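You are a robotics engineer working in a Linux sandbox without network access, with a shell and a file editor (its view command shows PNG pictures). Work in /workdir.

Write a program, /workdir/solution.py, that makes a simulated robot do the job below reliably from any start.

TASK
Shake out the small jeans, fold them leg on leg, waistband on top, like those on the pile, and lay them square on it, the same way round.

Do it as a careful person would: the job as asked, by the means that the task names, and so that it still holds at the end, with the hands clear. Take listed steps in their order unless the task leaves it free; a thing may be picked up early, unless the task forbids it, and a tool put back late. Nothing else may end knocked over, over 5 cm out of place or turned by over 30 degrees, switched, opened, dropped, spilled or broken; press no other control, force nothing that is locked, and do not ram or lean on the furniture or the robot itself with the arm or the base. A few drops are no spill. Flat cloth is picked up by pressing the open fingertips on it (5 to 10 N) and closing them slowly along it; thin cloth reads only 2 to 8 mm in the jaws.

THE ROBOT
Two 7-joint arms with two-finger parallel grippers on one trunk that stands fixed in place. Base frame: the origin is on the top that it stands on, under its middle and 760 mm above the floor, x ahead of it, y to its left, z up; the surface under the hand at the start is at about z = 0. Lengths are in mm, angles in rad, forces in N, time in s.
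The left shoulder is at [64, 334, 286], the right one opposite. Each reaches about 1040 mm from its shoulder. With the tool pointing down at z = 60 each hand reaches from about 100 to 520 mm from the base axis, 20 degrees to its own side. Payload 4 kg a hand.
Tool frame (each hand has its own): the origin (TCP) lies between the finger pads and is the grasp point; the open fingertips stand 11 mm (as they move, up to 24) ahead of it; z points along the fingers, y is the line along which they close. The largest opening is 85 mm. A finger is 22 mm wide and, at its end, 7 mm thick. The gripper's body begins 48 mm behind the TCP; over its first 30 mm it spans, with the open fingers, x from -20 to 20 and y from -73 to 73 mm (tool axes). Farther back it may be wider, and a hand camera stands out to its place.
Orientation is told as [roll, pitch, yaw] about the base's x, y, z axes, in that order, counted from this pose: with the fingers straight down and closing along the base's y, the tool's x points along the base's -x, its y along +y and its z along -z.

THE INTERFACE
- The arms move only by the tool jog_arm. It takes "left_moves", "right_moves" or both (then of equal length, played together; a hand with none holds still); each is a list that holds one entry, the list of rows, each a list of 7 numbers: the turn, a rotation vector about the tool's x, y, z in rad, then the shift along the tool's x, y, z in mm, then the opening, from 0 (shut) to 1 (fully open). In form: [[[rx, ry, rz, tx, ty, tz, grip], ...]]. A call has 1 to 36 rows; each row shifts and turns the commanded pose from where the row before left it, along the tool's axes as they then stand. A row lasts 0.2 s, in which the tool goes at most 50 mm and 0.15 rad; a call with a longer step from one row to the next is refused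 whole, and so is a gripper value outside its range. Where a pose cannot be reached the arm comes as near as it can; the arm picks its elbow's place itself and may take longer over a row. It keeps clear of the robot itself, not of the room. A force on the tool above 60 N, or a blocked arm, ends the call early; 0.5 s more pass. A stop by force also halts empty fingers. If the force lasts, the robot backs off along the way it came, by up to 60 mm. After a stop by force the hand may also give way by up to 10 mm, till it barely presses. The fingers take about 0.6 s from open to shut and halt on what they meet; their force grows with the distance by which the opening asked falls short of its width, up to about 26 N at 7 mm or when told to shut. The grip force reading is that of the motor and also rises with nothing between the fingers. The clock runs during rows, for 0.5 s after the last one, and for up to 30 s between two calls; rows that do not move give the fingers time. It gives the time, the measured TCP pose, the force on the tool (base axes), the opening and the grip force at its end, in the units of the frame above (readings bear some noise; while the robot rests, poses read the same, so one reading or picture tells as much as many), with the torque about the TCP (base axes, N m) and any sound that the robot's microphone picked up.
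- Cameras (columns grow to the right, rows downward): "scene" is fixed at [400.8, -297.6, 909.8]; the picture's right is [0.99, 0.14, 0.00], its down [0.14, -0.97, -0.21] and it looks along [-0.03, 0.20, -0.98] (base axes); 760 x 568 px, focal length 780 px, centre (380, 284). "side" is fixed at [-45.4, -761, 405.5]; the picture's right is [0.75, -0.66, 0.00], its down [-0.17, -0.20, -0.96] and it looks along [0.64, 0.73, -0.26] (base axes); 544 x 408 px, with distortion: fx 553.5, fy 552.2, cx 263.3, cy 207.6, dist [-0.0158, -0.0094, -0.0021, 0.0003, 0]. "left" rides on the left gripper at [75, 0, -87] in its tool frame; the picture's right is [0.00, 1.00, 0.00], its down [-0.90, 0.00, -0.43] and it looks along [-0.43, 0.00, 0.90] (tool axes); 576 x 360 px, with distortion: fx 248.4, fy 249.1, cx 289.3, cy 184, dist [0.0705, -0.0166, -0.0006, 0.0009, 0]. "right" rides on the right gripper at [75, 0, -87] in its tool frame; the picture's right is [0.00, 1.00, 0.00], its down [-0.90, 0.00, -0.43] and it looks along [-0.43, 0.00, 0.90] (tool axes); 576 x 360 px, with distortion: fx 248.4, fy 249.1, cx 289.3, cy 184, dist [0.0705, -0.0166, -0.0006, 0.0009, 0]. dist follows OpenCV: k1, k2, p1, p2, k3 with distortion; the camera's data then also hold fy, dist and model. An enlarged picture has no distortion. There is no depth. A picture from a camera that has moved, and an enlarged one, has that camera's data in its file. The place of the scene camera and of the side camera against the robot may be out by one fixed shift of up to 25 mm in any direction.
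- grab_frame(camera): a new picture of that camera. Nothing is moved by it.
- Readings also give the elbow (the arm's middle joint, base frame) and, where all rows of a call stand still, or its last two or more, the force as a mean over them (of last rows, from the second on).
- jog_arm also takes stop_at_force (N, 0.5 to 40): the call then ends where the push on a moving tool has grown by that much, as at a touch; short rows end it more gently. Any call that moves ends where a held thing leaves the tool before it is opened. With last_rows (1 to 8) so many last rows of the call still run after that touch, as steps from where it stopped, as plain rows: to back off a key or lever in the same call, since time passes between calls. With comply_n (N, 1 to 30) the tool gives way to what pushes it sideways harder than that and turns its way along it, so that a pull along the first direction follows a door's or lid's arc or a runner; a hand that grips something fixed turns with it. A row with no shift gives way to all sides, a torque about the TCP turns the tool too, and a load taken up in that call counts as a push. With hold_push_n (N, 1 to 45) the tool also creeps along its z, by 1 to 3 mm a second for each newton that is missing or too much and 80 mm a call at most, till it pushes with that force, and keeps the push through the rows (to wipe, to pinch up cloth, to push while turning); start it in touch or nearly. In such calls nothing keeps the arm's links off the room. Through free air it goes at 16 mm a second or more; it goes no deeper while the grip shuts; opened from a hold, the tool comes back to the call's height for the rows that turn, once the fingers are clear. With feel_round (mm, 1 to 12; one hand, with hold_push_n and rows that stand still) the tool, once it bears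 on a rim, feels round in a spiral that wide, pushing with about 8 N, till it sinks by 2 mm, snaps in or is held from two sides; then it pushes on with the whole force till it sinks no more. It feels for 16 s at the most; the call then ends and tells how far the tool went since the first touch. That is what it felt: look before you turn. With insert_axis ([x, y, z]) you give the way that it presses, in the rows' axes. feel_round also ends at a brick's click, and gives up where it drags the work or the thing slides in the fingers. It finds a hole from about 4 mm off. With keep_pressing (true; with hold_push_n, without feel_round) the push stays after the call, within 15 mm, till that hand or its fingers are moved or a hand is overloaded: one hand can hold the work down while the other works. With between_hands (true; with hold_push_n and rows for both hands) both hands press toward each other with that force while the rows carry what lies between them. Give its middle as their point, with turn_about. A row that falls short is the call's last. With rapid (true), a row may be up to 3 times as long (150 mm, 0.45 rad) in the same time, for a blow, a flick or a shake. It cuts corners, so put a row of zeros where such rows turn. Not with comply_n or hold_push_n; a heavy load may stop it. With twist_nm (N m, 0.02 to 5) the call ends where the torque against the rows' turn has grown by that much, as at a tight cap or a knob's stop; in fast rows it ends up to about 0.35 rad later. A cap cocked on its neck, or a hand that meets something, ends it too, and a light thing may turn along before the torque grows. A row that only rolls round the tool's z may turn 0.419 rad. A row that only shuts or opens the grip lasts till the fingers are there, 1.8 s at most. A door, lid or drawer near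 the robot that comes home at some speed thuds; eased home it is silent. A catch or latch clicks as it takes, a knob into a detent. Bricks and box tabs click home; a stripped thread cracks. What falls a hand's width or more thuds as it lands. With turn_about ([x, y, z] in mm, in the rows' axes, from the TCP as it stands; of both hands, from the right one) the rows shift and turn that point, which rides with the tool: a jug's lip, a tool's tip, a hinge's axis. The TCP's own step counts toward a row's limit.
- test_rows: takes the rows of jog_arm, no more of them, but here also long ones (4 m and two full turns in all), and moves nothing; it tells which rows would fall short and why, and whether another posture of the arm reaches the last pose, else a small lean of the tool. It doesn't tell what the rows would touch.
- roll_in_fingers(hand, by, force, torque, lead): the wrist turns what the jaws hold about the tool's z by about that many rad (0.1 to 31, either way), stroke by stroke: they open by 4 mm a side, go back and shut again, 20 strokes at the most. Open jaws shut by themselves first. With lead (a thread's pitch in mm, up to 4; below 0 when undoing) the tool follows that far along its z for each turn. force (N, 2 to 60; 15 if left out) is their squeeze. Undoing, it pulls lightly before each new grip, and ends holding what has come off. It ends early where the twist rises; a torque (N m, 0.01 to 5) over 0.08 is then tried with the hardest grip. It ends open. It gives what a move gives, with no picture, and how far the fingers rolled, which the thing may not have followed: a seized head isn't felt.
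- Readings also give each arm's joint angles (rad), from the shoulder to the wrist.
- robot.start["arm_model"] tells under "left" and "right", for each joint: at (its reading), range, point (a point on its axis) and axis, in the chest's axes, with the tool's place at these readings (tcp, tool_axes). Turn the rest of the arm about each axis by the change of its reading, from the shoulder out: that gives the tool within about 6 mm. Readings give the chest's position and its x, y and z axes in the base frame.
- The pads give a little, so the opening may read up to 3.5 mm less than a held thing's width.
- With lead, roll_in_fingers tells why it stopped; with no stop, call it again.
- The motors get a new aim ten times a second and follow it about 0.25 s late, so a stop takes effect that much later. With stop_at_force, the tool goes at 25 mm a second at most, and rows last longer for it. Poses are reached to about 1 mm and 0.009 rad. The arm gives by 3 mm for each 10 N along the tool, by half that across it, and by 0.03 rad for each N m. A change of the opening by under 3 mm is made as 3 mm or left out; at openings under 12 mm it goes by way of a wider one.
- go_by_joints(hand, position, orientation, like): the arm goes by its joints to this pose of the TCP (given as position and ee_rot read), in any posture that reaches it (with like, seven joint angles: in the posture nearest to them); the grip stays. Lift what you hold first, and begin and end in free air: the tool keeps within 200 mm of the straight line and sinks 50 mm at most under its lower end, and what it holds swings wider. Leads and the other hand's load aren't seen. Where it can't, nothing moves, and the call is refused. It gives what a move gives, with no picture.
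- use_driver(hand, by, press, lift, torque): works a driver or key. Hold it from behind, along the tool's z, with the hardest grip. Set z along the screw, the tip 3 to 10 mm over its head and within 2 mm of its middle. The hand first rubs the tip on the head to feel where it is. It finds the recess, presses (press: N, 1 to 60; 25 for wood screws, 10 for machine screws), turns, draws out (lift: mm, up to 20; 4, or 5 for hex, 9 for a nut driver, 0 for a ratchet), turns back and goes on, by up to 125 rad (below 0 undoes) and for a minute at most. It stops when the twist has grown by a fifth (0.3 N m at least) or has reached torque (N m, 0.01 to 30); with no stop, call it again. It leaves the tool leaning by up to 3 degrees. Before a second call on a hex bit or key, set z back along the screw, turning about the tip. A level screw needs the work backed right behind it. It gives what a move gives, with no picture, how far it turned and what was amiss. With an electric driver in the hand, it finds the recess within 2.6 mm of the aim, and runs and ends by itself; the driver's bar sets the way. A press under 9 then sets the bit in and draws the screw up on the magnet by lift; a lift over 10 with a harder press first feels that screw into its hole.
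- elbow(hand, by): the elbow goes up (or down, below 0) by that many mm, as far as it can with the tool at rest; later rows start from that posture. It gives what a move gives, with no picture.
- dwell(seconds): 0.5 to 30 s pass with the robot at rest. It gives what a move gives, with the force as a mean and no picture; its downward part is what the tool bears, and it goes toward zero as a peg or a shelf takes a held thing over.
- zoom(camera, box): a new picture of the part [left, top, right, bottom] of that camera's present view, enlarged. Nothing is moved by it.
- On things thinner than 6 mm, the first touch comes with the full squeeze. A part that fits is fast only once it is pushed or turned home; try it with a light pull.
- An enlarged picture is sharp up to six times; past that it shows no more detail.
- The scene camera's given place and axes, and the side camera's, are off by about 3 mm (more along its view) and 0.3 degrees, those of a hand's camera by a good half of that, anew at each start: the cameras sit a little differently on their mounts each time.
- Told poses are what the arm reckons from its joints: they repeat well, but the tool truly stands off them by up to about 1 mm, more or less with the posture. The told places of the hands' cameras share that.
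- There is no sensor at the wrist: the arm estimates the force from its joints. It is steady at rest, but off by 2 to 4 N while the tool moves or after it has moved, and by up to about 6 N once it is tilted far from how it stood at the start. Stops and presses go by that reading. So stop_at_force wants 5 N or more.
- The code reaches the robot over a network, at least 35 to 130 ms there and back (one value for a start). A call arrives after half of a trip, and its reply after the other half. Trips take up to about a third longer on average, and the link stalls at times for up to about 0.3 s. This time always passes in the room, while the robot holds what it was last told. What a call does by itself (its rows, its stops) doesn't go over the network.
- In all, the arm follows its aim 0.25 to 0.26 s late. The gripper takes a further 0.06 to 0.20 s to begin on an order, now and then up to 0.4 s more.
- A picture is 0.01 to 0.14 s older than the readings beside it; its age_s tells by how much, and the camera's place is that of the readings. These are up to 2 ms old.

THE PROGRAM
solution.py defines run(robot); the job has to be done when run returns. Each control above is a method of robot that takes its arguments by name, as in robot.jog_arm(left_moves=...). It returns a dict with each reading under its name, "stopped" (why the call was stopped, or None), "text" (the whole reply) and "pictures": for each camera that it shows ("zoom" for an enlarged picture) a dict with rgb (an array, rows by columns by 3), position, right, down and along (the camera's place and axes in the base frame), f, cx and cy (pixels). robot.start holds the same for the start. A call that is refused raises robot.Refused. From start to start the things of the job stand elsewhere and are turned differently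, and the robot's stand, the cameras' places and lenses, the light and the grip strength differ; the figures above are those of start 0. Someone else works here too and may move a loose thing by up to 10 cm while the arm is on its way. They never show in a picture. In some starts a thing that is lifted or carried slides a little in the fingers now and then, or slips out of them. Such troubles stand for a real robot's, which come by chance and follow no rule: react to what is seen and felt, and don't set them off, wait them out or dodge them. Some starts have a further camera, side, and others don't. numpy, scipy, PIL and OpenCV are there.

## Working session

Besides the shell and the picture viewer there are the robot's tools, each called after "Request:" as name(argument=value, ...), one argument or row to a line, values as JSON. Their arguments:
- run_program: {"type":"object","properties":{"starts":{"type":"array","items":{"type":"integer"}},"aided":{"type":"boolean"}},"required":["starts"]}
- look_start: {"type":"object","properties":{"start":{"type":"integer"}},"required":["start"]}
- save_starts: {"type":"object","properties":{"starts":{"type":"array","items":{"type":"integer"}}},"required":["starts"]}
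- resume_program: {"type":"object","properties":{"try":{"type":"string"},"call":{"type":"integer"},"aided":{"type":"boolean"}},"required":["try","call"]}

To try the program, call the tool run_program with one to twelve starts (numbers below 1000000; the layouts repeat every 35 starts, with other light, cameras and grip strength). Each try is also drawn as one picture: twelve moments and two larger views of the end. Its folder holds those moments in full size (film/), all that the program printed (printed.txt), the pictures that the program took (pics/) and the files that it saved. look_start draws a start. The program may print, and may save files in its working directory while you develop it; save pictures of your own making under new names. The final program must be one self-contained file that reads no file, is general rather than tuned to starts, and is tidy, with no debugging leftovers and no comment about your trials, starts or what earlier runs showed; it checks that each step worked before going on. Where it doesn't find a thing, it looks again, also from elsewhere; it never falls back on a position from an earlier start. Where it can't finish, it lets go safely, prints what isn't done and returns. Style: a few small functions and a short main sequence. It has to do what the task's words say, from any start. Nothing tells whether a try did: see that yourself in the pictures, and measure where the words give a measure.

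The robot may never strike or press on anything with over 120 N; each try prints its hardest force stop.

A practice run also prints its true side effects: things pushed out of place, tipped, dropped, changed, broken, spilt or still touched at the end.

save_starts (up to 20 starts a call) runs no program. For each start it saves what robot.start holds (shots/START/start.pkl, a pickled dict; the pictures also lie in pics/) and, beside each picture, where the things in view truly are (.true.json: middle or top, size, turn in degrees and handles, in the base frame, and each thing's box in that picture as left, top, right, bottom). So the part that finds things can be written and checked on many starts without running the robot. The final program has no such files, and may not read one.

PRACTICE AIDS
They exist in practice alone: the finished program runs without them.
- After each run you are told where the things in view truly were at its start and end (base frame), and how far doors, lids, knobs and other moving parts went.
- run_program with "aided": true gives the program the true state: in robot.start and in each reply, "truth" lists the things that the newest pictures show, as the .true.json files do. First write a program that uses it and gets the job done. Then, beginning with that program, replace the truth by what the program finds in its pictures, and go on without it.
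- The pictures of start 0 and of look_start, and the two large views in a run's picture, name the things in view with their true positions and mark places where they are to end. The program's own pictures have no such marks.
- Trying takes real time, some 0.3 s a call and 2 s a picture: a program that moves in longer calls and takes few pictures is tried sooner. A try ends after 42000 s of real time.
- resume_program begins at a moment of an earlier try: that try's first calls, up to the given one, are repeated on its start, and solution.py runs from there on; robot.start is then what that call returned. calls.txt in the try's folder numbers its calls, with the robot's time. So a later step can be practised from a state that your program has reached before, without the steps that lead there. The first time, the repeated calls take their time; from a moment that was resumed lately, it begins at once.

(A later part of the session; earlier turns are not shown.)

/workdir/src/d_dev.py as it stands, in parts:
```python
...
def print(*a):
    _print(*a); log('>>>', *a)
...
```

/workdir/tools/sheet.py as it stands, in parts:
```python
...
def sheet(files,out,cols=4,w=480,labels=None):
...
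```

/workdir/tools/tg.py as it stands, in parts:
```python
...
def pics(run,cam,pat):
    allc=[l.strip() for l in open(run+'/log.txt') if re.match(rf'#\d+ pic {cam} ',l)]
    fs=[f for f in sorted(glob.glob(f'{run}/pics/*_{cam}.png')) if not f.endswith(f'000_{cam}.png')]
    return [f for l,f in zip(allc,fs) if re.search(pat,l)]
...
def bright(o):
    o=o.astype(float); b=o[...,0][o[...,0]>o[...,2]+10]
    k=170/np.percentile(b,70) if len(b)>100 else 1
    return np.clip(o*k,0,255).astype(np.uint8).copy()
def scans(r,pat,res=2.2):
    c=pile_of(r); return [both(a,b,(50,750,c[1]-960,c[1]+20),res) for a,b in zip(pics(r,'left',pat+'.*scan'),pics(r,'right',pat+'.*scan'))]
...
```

View /workdir/viz/a.png

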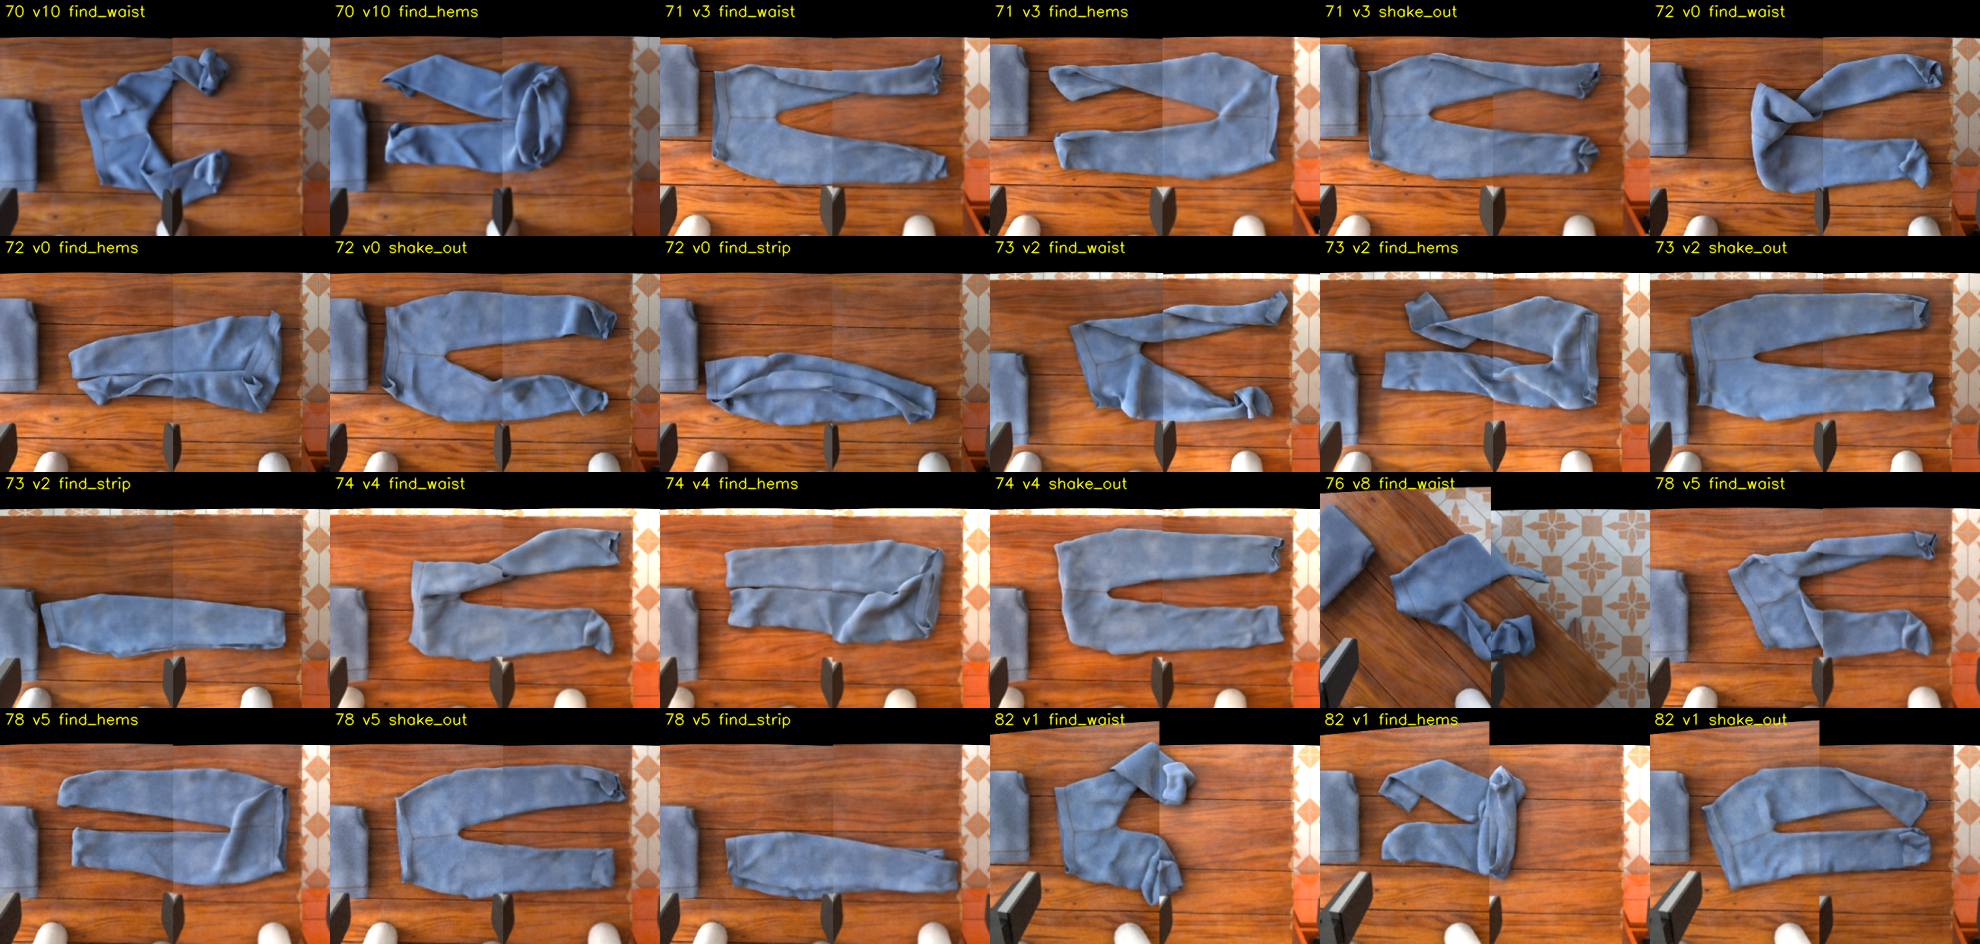

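View /workdir/viz/b.png

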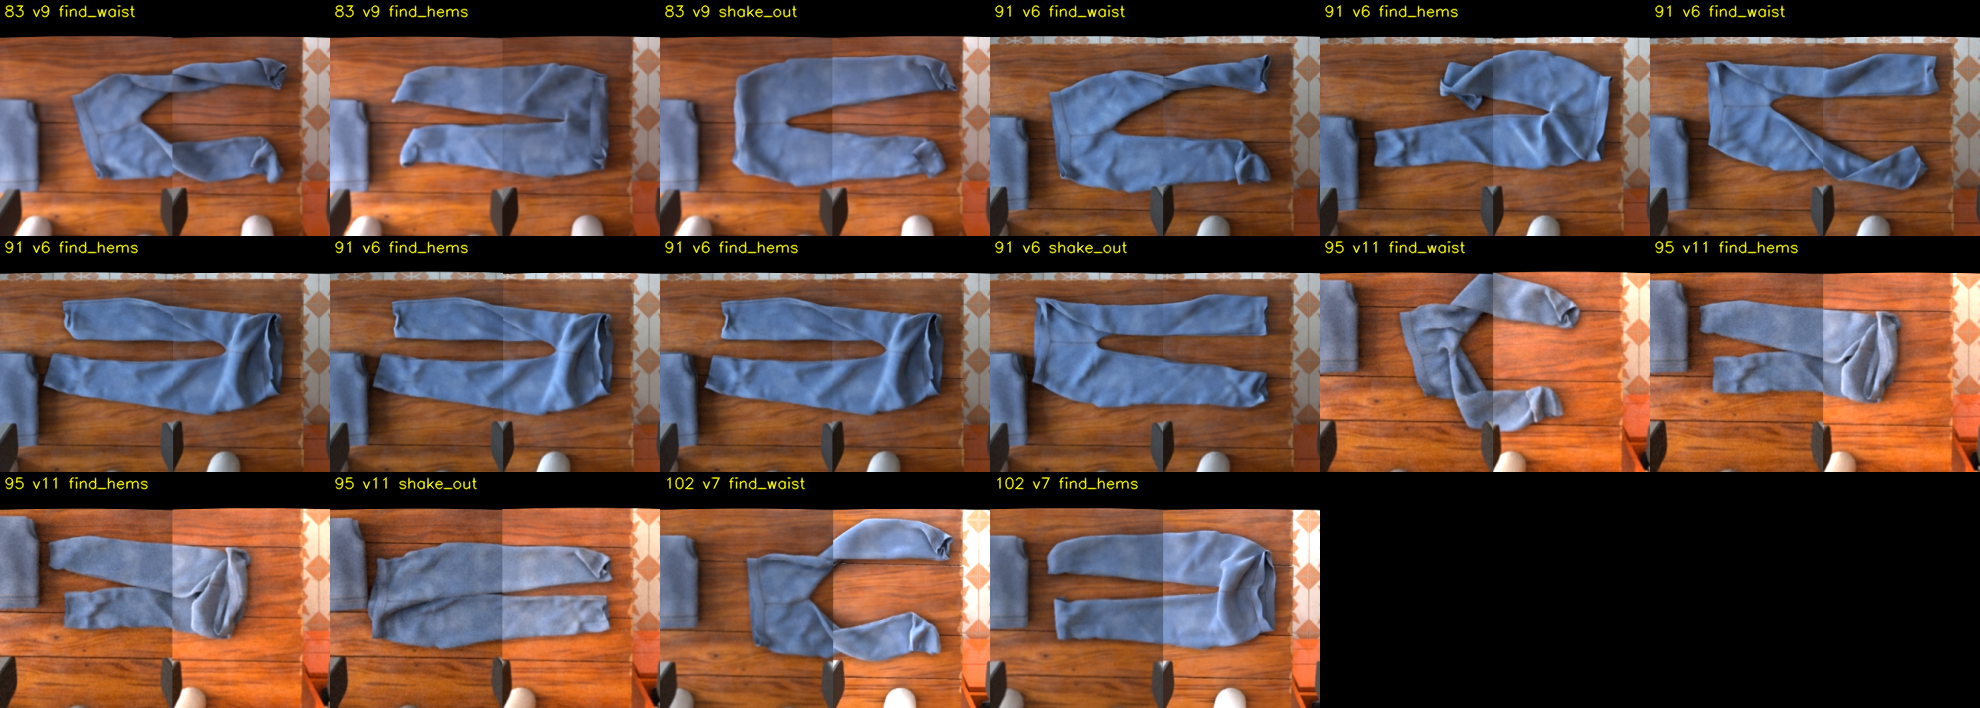

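```bash
cd /workdir; f(){ sed -E 's/ (E|q)\[[^]]*\]//g' | grep -v ' pic ' | grep -v '^    T' | cut -c1-215; }; echo 70; cat runs/011_start70/log.txt | f | tail -22; echo 71; cat runs/011_start71/log.txt | f | grep -B6 -A3 '>>> Starting'; echo 102;  cat runs/011_start102/log.txt | f | grep -B5 -A2 '>>> Starting'
```

```text
70
   = find_waist {'right':(([243.20,-82.26]),([0.20,-0.97])),'left':(([418.79,-45.73]),([0.20,-0.97]))}
#40 [104.1/2380] shake_out.pinch.touch.move s1 l:[426,-79,113] w50.5 F[-2,0,1] L[0,0] Y12 r:[252,-115,112] w50.5 F[0,0,0] L[-9,-2] Y12 
#41 [105.2/2391] shake_out.pinch.touch.move s0 l:[427,-80,6] w50.5 F[-2,-1,1] L[0,0] Y12 r:[251,-116,8] w50.5 F[0,0,0] L[-9,-2] Y12 
#42 [106.6/2426] shake_out.pinch.touch.rest s0 l:[428,-81,2] w50.8 F[-1,-1,6] L[0,0] Y12 r:[251,-117,3] w50.8 F[-1,1,7] L[-8,-2] Y12 
#43 [114.2/2664] shake_out.pinch s0 l:[428,-83,6] w6.3 F[-2,-3,7] L[0,0] Y12 r:[252,-117,7] w8.2 F[2,0,6] L[-8,-2] Y12 
#44 [114.9/2687] shake_out.move s0 l:[427,-80,37] w5.6 F[-3,-1,0] L[0,0] Y12 r:[250,-117,42] w7.9 F[0,0,-1] L[-9,-2] Y12 
#45 [119.3/2793] shake_out.shake_and_lay.move s1 l:[489,105,745] w3.6 F[-1,0,0] L[45,-25] Y0 r:[313,102,746] w3.3 F[1,4,-4] L[1,58] Y-0 
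#46 [125.7/2933] shake_out.shake_and_lay s0 l:[488,106,745] w3.6 F[-1,0,0] L[45,-25] Y-0 r:[312,103,746] w3.3 F[2,2,-4] L[1,58] Y-0 
#47 [131.0/3068] shake_out.shake_and_lay.move s1 l:[491,-461,16] w3.6 F[-2,0,2] L[16,-34] Y-0 r:[313,-458,13] w3.3 F[0,1,6] L[2,12] Y-0 
#48 [133.0/3128] shake_out.release s0 l:[492,-463,12] w50.8 F[0,0,6] L[16,-33] Y0 r:[314,-459,8] w50.5 F[0,-1,2] L[2,12] Y-0 
#49 [134.2/3155] shake_out.release.lift_clear.move s0 l:[493,-466,115] w85.1 F[0,-1,1] L[16,-35] Y-0 r:[314,-457,112] w85.1 F[-1,1,-1] L[3,12] Y0 
#50 [138.1/3176] shake_out.lay_by_hems.find_hems.scan.swing s0 l:[379,-85,450] w85.1 F[-2,-1,0] L[10,0] Y-0 r:[314,-459,121] w85.1 F[-1,1,-1] L[3,12] Y0 
#51 [142.2/3185] shake_out.lay_by_hems.find_hems.scan.swing s0 l:[379,-85,450] w85.1 F[-2,-1,0] L[10,0] Y0 r:[380,-575,450] w85.1 F[-1,-1,0] L[10,0] Y-0 
   = find_hems {'left':(([507.78,26.22]),([0.12,-0.99])),'right':(([330.40,45.55]),([-0.06,-0.99]))}
#54 [146.6/3198] shake_out.lay_by_hems.pinch.touch.move s0 l:[509,17,116] w43.9 F[-1,0,0] L[0,0] Y7 r:[329,37,117] w43.9 F[-2,0,0] L[0,0] Y-4 
#55 [148.1/3220] shake_out.lay_by_hems.pinch.touch.move s0 l:[508,19,6] w43.9 F[-2,-1,2] L[0,0] Y7 r:[331,36,17] w44.9 F[-1,-4,4] L[0,1] Y-4 stopped in row 3 (right hand): the force on the tool passed its limit at 9
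>>> Starting again: stopped in row 3 (right hand): the force on the tool passed its limit at 96 N (the readings are from after the stop); the commanded pose is now the measured one
#58 [150.4/3281] put_down s0 l:[507,21,-5] w84.8 F[-2,-1,1] L[0,0] Y7 r:[331,38,6] w84.8 F[-1,-2,2] L[0,1] Y-4 
#59 [152.3/3311] put_down.move s0 l:[507,20,136] w84.8 F[-1,-1,0] L[-1,0] Y7 r:[330,39,146] w84.8 F[-1,0,0] L[0,1] Y-4 
#60 [155.1/3318] put_down.park.swing s0 l:[394,330,450] w84.8 F[-1,-1,1] L[10,0] Y-0 r:[330,38,146] w84.8 F[-1,0,0] L[0,1] Y-4 
#61 [160.0/3330] put_down.park.swing s0 l:[394,330,450] w84.8 F[-2,-1,0] L[10,0] Y0 r:[394,-330,450] w84.8 F[0,1,-1] L[10,0] Y0 
>>> time up
71
#26 [54.4/892] open_waist.pinch.touch.move s0 l:[406,-199,6] w50.8 F[1,-1,4] L[0,0] Y10 r:[410,-419,856] w7.9 F[-1,2,-2] L[61,-43] Y-0 
#27 [55.9/928] open_waist.pinch.touch.rest s0 l:[406,-200,5] w51.2 F[0,-1,7] L[0,-1] Y10 r:[410,-419,856] w7.9 F[-1,2,-2] L[61,-43] Y-0 
#28 [63.7/1169] open_waist.pinch s0 l:[406,-200,9] w7.9 F[-1,-1,7] L[0,-1] Y10 r:[410,-419,856] w7.9 F[-1,2,-2] L[61,-43] Y-0 
#29 [64.6/1200] open_waist.move s0 l:[405,-198,41] w6.9 F[0,-1,1] L[0,0] Y10 r:[410,-419,856] w7.9 F[-1,2,-2] L[61,-43] Y-0 
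#30 [66.1/1251] open_waist.move s0 l:[405,-138,212] w6.9 F[0,0,0] L[0,0] Y10 r:[540,-231,769] w7.9 F[-1,2,-3] L[67,-24] Y-0 
#31 [69.7/1424] open_waist.shake_and_lay.move s1 l:[529,357,744] w0.0 F[-1,-1,-1] L[50,-7] Y0 r:[270,358,748] w7.9 F[0,-1,0] L[17,69] Y0 stopped in row 12 (left hand): the held thing left the tool; the commanded pos
>>> Starting again: the jeans slipped from a hand
#34 [75.8/1639] put_down.move s1 l:[396,250,437] w85.1 F[-1,0,0] L[11,0] Y-0 r:[419,-200,49] w7.6 F[0,0,2] L[2,2] Y-0 
#35 [78.0/1697] put_down s0 l:[394,250,450] w85.1 F[-1,0,0] L[11,0] Y-0 r:[420,-200,36] w85.1 F[-1,0,1] L[2,3] Y0 
#36 [79.3/1717] put_down.move s0 l:[394,250,450] w85.1 F[-1,0,0] L[11,0] Y-0 r:[419,-200,179] w85.1 F[1,0,0] L[2,3] Y0 
--
#61 [135.0/2796] open_waist.move s0 l:[425,19,213] w6.9 F[0,1,-1] L[0,0] Y16 r:[539,-230,770] w4.0 F[0,0,-1] L[67,-24] Y-0 
#62 [138.3/2882] open_waist.shake_and_lay.move s1 l:[530,359,745] w6.9 F[-1,-2,-2] L[51,-8] Y0 r:[267,359,745] w3.6 F[-1,-1,1] L[21,68] Y1 
#63 [144.3/3015] open_waist.shake_and_lay s0 l:[531,359,744] w6.9 F[-1,-2,-2] L[51,-8] Y0 r:[268,358,745] w3.6 F[0,-1,-2] L[21,67] Y0 
#64 [150.3/3184] open_waist.shake_and_lay.move s1 l:[530,-374,14] w6.9 F[0,0,2] L[15,-21] Y-0 r:[267,-374,11] w3.6 F[0,1,-1] L[-9,10] Y-0 
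#65 [151.6/3222] open_waist.release s0 l:[531,-375,12] w51.2 F[0,0,3] L[16,-22] Y-0 r:[267,-373,8] w49.5 F[0,-1,2] L[-9,10] Y-0 
#66 [153.0/3253] open_waist.release.lift_clear.move s0 l:[532,-377,96] w85.1 F[0,0,0] L[16,-23] Y-0 r:[268,-369,91] w85.1 F[-1,-2,0] L[-8,10] Y1 stopped in row 3 (right hand): the arm was blocked (upper arm on somet
>>> Starting again: stopped in row 3 (right hand): the arm was blocked (upper arm on something outside); the commanded pose is now the measured one
#69 [154.4/3269] put_down s0 l:[528,-371,101] w85.1 F[0,-1,-1] L[16,-23] Y-0 r:[270,-371,101] w85.1 F[-1,-2,1] L[-8,10] Y1 
#70 [155.6/3273] put_down.move s0 l:[527,-372,105] w85.1 F[-1,-1,0] L[16,-23] Y-0 r:[271,-365,105] w85.1 F[0,0,1] L[-9,10] Y2 stopped in row 2 (right hand): the arm was blocked (upper arm on something outside); the 
#71 [160.3/3287] put_down.park.swing s0 l:[394,329,450] w85.1 F[-1,-1,0] L[10,0] Y-0 r:[271,-365,105] w85.1 F[0,0,0] L[-9,10] Y2 
102
#55 [134.7/2647] shake_out.lay_by_hems.pinch.touch.move s0 l:[494,211,6] w44.4 F[-1,-3,2] L[0,0] Y2 r:[317,197,6] w44.4 F[1,0,3] L[0,0] Y-0 
#56 [136.1/2691] shake_out.lay_by_hems.pinch.touch.rest s0 l:[494,211,5] w44.9 F[-2,-2,7] L[0,0] Y2 r:[317,197,5] w44.9 F[1,0,7] L[0,-1] Y-0 
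#57 [143.4/2918] shake_out.lay_by_hems.pinch s0 l:[496,193,7] w6.8 F[-3,3,6] L[0,0] Y2 r:[316,180,8] w6.5 F[-1,0,7] L[0,0] Y-0 
#58 [144.4/2946] shake_out.lay_by_hems.move s0 l:[495,193,41] w5.6 F[-4,0,-3] L[0,0] Y2 r:[316,178,41] w4.4 F[1,-2,1] L[0,0] Y-0 
#59 [146.0/2985] shake_out.lay_by_hems.shake_and_lay.move s1 l:[502,222,305] w0.0 F[-3,-1,0] L[5,-1] Y1 r:[307,211,306] w4.1 F[0,0,0] L[0,20] Y-0 stopped in row 5 (left hand): the held thing left the tool; the comma
>>> Starting again: the jeans slipped from a hand
#62 [149.9/3082] put_down.move s0 l:[397,196,437] w84.8 F[-2,-1,0] L[10,0] Y0 r:[420,-255,50] w4.1 F[0,0,2] L[0,2] Y0 
#63 [151.5/3119] put_down s0 l:[395,196,450] w84.8 F[-2,-1,0] L[10,0] Y0 r:[420,-254,37] w85.2 F[-1,-1,2] L[0,2] Y0 
--
#78 [175.2/3200] open_waist.pinch.touch.move s0 l:[394,578,450] w84.8 F[0,-3,0] L[10,0] Y-0 r:[473,230,10] w60.9 F[0,0,1] L[2,3] Y56 
#79 [176.7/3231] open_waist.pinch.touch.rest s0 l:[394,578,450] w84.8 F[0,-3,1] L[10,0] Y-0 r:[473,231,5] w60.9 F[-1,-1,4] L[2,3] Y56 
#80 [185.4/3517] open_waist.pinch s0 l:[394,578,450] w84.8 F[0,-3,1] L[10,0] Y-0 r:[476,230,10] w8.0 F[1,-1,7] L[2,3] Y55 
#81 [187.1/3563] open_waist.move s0 l:[394,578,450] w84.8 F[0,-3,1] L[10,0] Y-0 r:[474,231,39] w7.7 F[0,-1,1] L[2,3] Y55 
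#82 [190.3/3648] open_waist.move s1 l:[394,433,450] w84.8 F[-1,0,2] L[10,0] Y-0 r:[423,94,905] w0.0 F[-2,-1,-2] L[60,67] Y50 stopped in row 12 (right hand): the held thing left the tool; the commanded pose is now th
>>> Starting again: the jeans slipped from a hand
#85 [191.7/3683] put_down s0 l:[394,433,450] w84.8 F[-1,0,2] L[10,0] Y-0 r:[431,105,905] w84.8 F[-2,-1,0] L[59,67] Y50 
#86 [194.3/3692] put_down.park.swing s0 l:[394,330,450] w84.8 F[-4,0,-2] L[10,0] Y-0 r:[423,94,905] w84.8 F[-2,-1,0] L[60,67] Y50 
```

View /workdir/runs/011_start70/film.png

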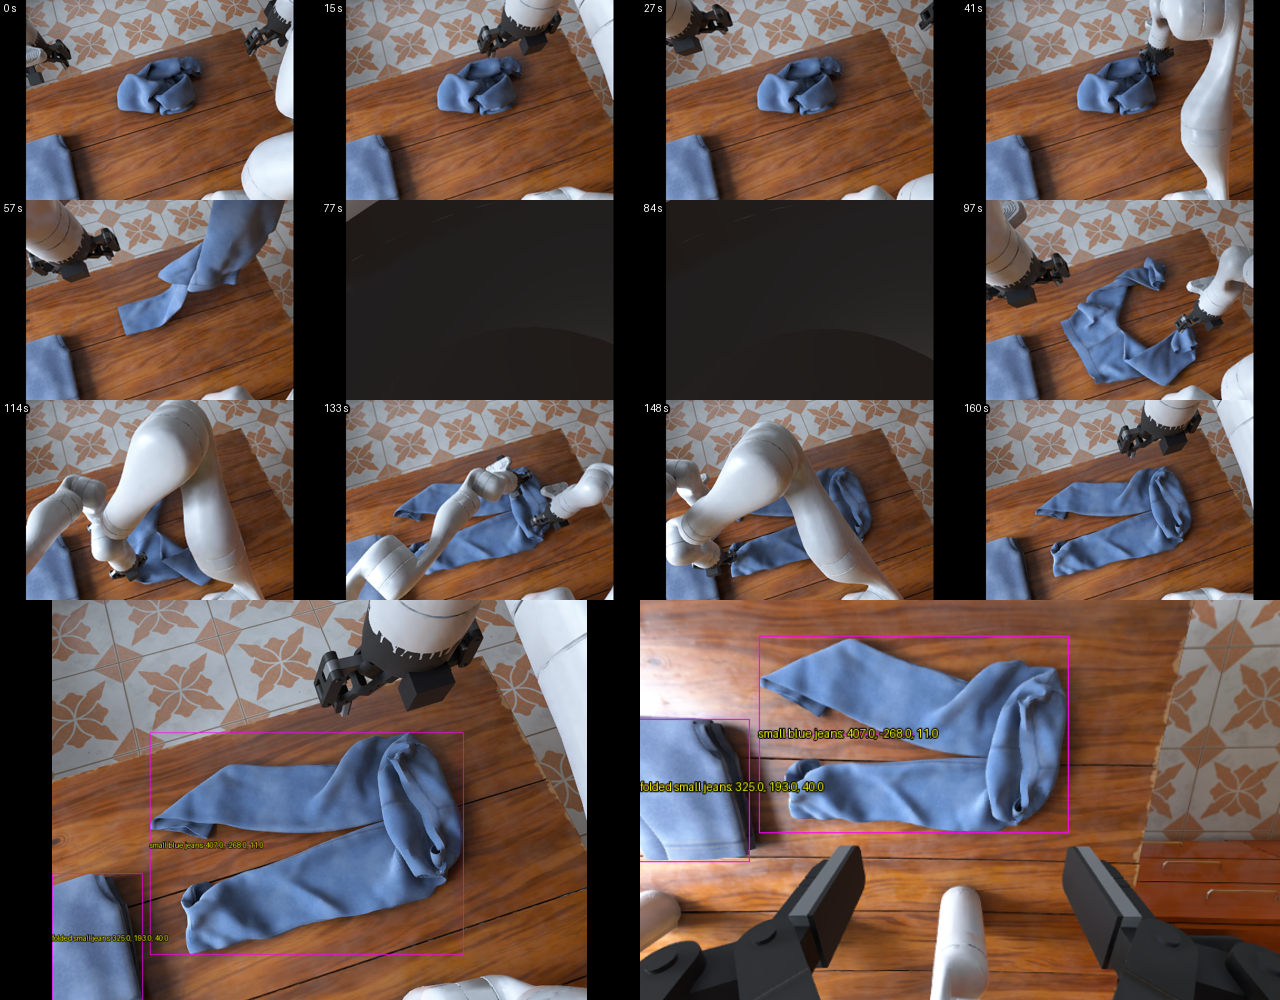

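```bash
cd /workdir; cat > /tmp/s2.py <<'E'
import sys; sys.path.insert(0,'/workdir/tools')
from tg import *
ims=[];lab=[]
for n,pats in ((74,['find_hems','shake_out']),(83,['find_hems','shake_out']),(73,['find_fold','find_strip']),(78,['find_fold','find_strip']),(72,['find_fold','find_strip']),(71,['find_hems','shake_out'])):
    r=f'/workdir/runs/011_start{n}'
    for p in pats:
        o=scans(r,p,1.3)[-1]; ims.append(o[40:470]); lab.append(f'{n} {p}')
sheet(ims,'/workdir/viz/a.png',3,660,lab)
E
python3 /tmp/s2.py
```

```text
(no output)
```

View /workdir/viz/a.png

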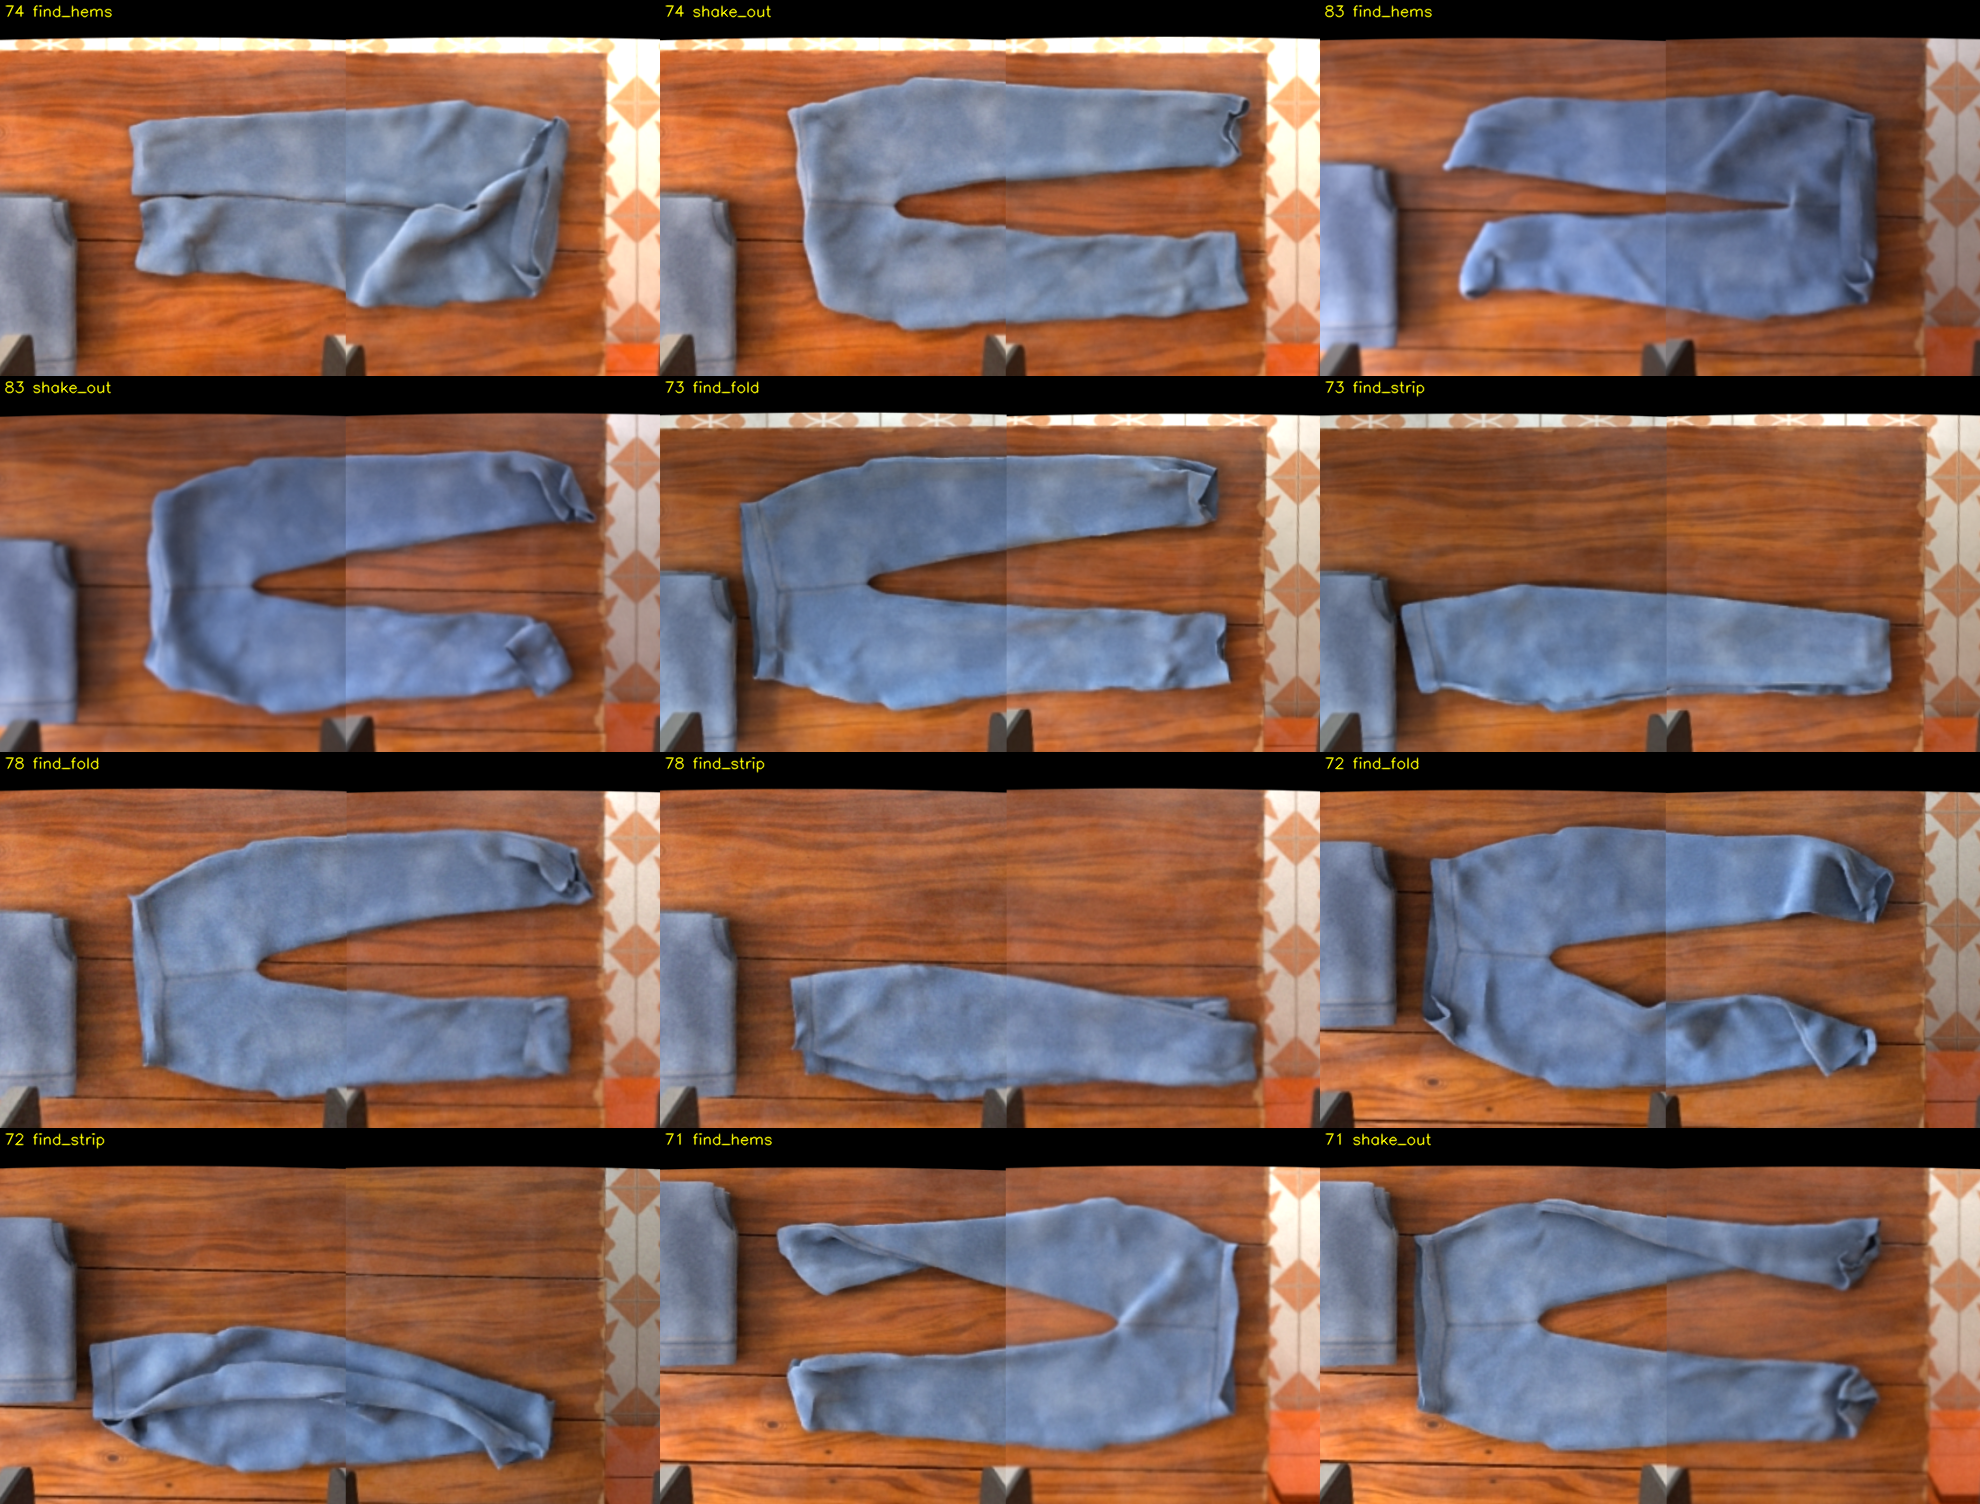

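```bash
cd /workdir; cat > /tmp/s3.py <<'E'
import sys; sys.path.insert(0,'/workdir/tools')
from tg import *
ims=[];lab=[]
for n in (72,73,78,74,83,71,95):
    r=f'/workdir/runs/011_start{n}'
    for cam in ('side','scene'):
        for k,f in enumerate(pics(r,cam,'stroke_out')):
            im=cv2.imread(f); ims.append(bright(im)); lab.append(f'{n} {cam} {k}')
print(lab)
sheet(ims[:16],'/workdir/viz/a.png',4,480,lab[:16])
E
python3 /tmp/s3.py; f(){ sed -E 's/ (E|q)\[[^]]*\]//g' | grep -v ' pic ' | grep -v '^    T' | cut -c1-215; }; cat runs/011_start72/log.txt | f | grep -A9 '= find_fold';  cat runs/011_start73/log.txt | f | grep -A9 '= find_fold'
```

```text
['72 side 0', '72 side 1', '72 scene 0', '72 scene 1', '73 side 0', '73 side 1', '73 scene 0', '73 scene 1', '78 side 0', '78 side 1', '78 scene 0', '78 scene 1', '74 side 0', '74 scene 0', '83 side 0', '83 scene 0', '71 side 0', '71 scene 0', '95 side 0', '95 scene 0']
   = find_fold {'left':(([546.40,285.89]),([270.30,314.91])),'right':(([521.01,-337.02]),([240.10,-304.78]))}
#73 [177.6/3757] fold_legs.pinch.touch.move s0 l:[541,287,114] w44.5 F[0,0,-1] L[0,0] Y84 r:[517,-336,113] w44.5 F[1,0,0] L[0,0] Y83 
#74 [178.7/3766] fold_legs.pinch.touch.move s0 l:[542,286,7] w44.5 F[-2,-1,2] L[0,0] Y84 r:[516,-338,7] w44.7 F[0,0,1] L[0,0] Y83 
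#75 [180.1/3798] fold_legs.pinch.touch.rest s0 l:[542,286,3] w44.7 F[-2,2,6] L[0,0] Y84 r:[516,-337,4] w44.7 F[0,0,6] L[0,0] Y83 
#76 [187.3/3975] fold_legs.pinch s0 l:[526,287,6] w8.8 F[0,0,8] L[0,0] Y84 r:[500,-335,6] w8.3 F[3,1,7] L[0,0] Y83 
#77 [188.1/3996] fold_legs.move s0 l:[523,288,39] w7.5 F[-1,1,-2] L[0,0] Y84 r:[497,-334,40] w6.8 F[1,0,-1] L[0,0] Y83 
#78 [190.7/4084] fold_legs.move s0 l:[293,312,18] w7.5 F[1,-2,2] L[-10,0] Y84 r:[262,-307,17] w6.8 F[2,0,2] L[-12,-1] Y83 
#81 [191.8/4140] fold_legs.stroke_out s0 l:[293,312,18] w13.5 F[-1,-1,1] L[-10,0] Y84 r:[263,-307,18] w13.5 F[1,0,1] L[-12,-1] Y83 
#82 [193.2/4201] fold_legs.stroke_out.move s0 l:[252,316,21] w40.8 F[2,-1,-1] L[-13,1] Y84 r:[221,-302,21] w40.0 F[2,-1,0] L[-18,-2] Y83 
#83 [194.4/4234] fold_legs.stroke_out.lift_clear.move s0 l:[250,317,121] w85.3 F[-1,-1,-1] L[-13,1] Y84 r:[217,-303,122] w85.3 F[2,0,-1] L[-19,-2] Y83 
   = find_fold {'left':(([517.64,283.37]),([241.54,254.35])),'right':(([562.28,-367.05]),([245.75,-394.59]))}
#73 [174.7/4182] fold_legs.pinch.touch.move s0 l:[512,283,115] w44.4 F[0,1,1] L[0,0] Y-84 r:[557,-368,116] w43.9 F[-1,-2,-1] L[0,0] Y-85 
#74 [176.7/4220] fold_legs.pinch.touch.move s0 l:[513,285,6] w44.4 F[0,0,0] L[0,0] Y-84 r:[557,-367,5] w43.9 F[-1,0,0] L[0,0] Y-85 
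#75 [178.1/4254] fold_legs.pinch.touch.rest s0 l:[513,284,3] w44.9 F[-1,0,7] L[0,0] Y-84 r:[558,-367,4] w44.9 F[-3,0,7] L[0,0] Y-85 
#76 [185.3/4445] fold_legs.pinch s0 l:[496,281,7] w5.3 F[1,1,6] L[0,0] Y-84 r:[542,-369,6] w6.5 F[2,0,7] L[0,0] Y-85 
#77 [186.1/4472] fold_legs.move s0 l:[494,281,41] w4.1 F[0,-1,0] L[0,0] Y-84 r:[539,-369,38] w6.0 F[0,1,-3] L[0,0] Y-85 
#78 [189.0/4549] fold_legs.move s0 l:[264,257,18] w4.1 F[1,0,0] L[-10,4] Y-84 r:[268,-394,17] w6.0 F[2,0,-1] L[-10,3] Y-85 
#81 [190.6/4595] fold_legs.stroke_out s0 l:[264,257,17] w14.4 F[0,0,-1] L[-10,4] Y-84 r:[268,-394,17] w13.9 F[1,-1,0] L[-10,3] Y-85 
#82 [192.2/4633] fold_legs.stroke_out.move s0 l:[223,253,20] w40.8 F[2,-1,-1] L[-15,5] Y-84 r:[227,-397,20] w40.1 F[1,-1,0] L[-15,5] Y-85 
#83 [193.4/4656] fold_legs.stroke_out.lift_clear.move s0 l:[220,253,120] w85.2 F[0,1,-2] L[-15,6] Y-84 r:[224,-397,121] w85.2 F[0,-2,-2] L[-15,5] Y-85 
```

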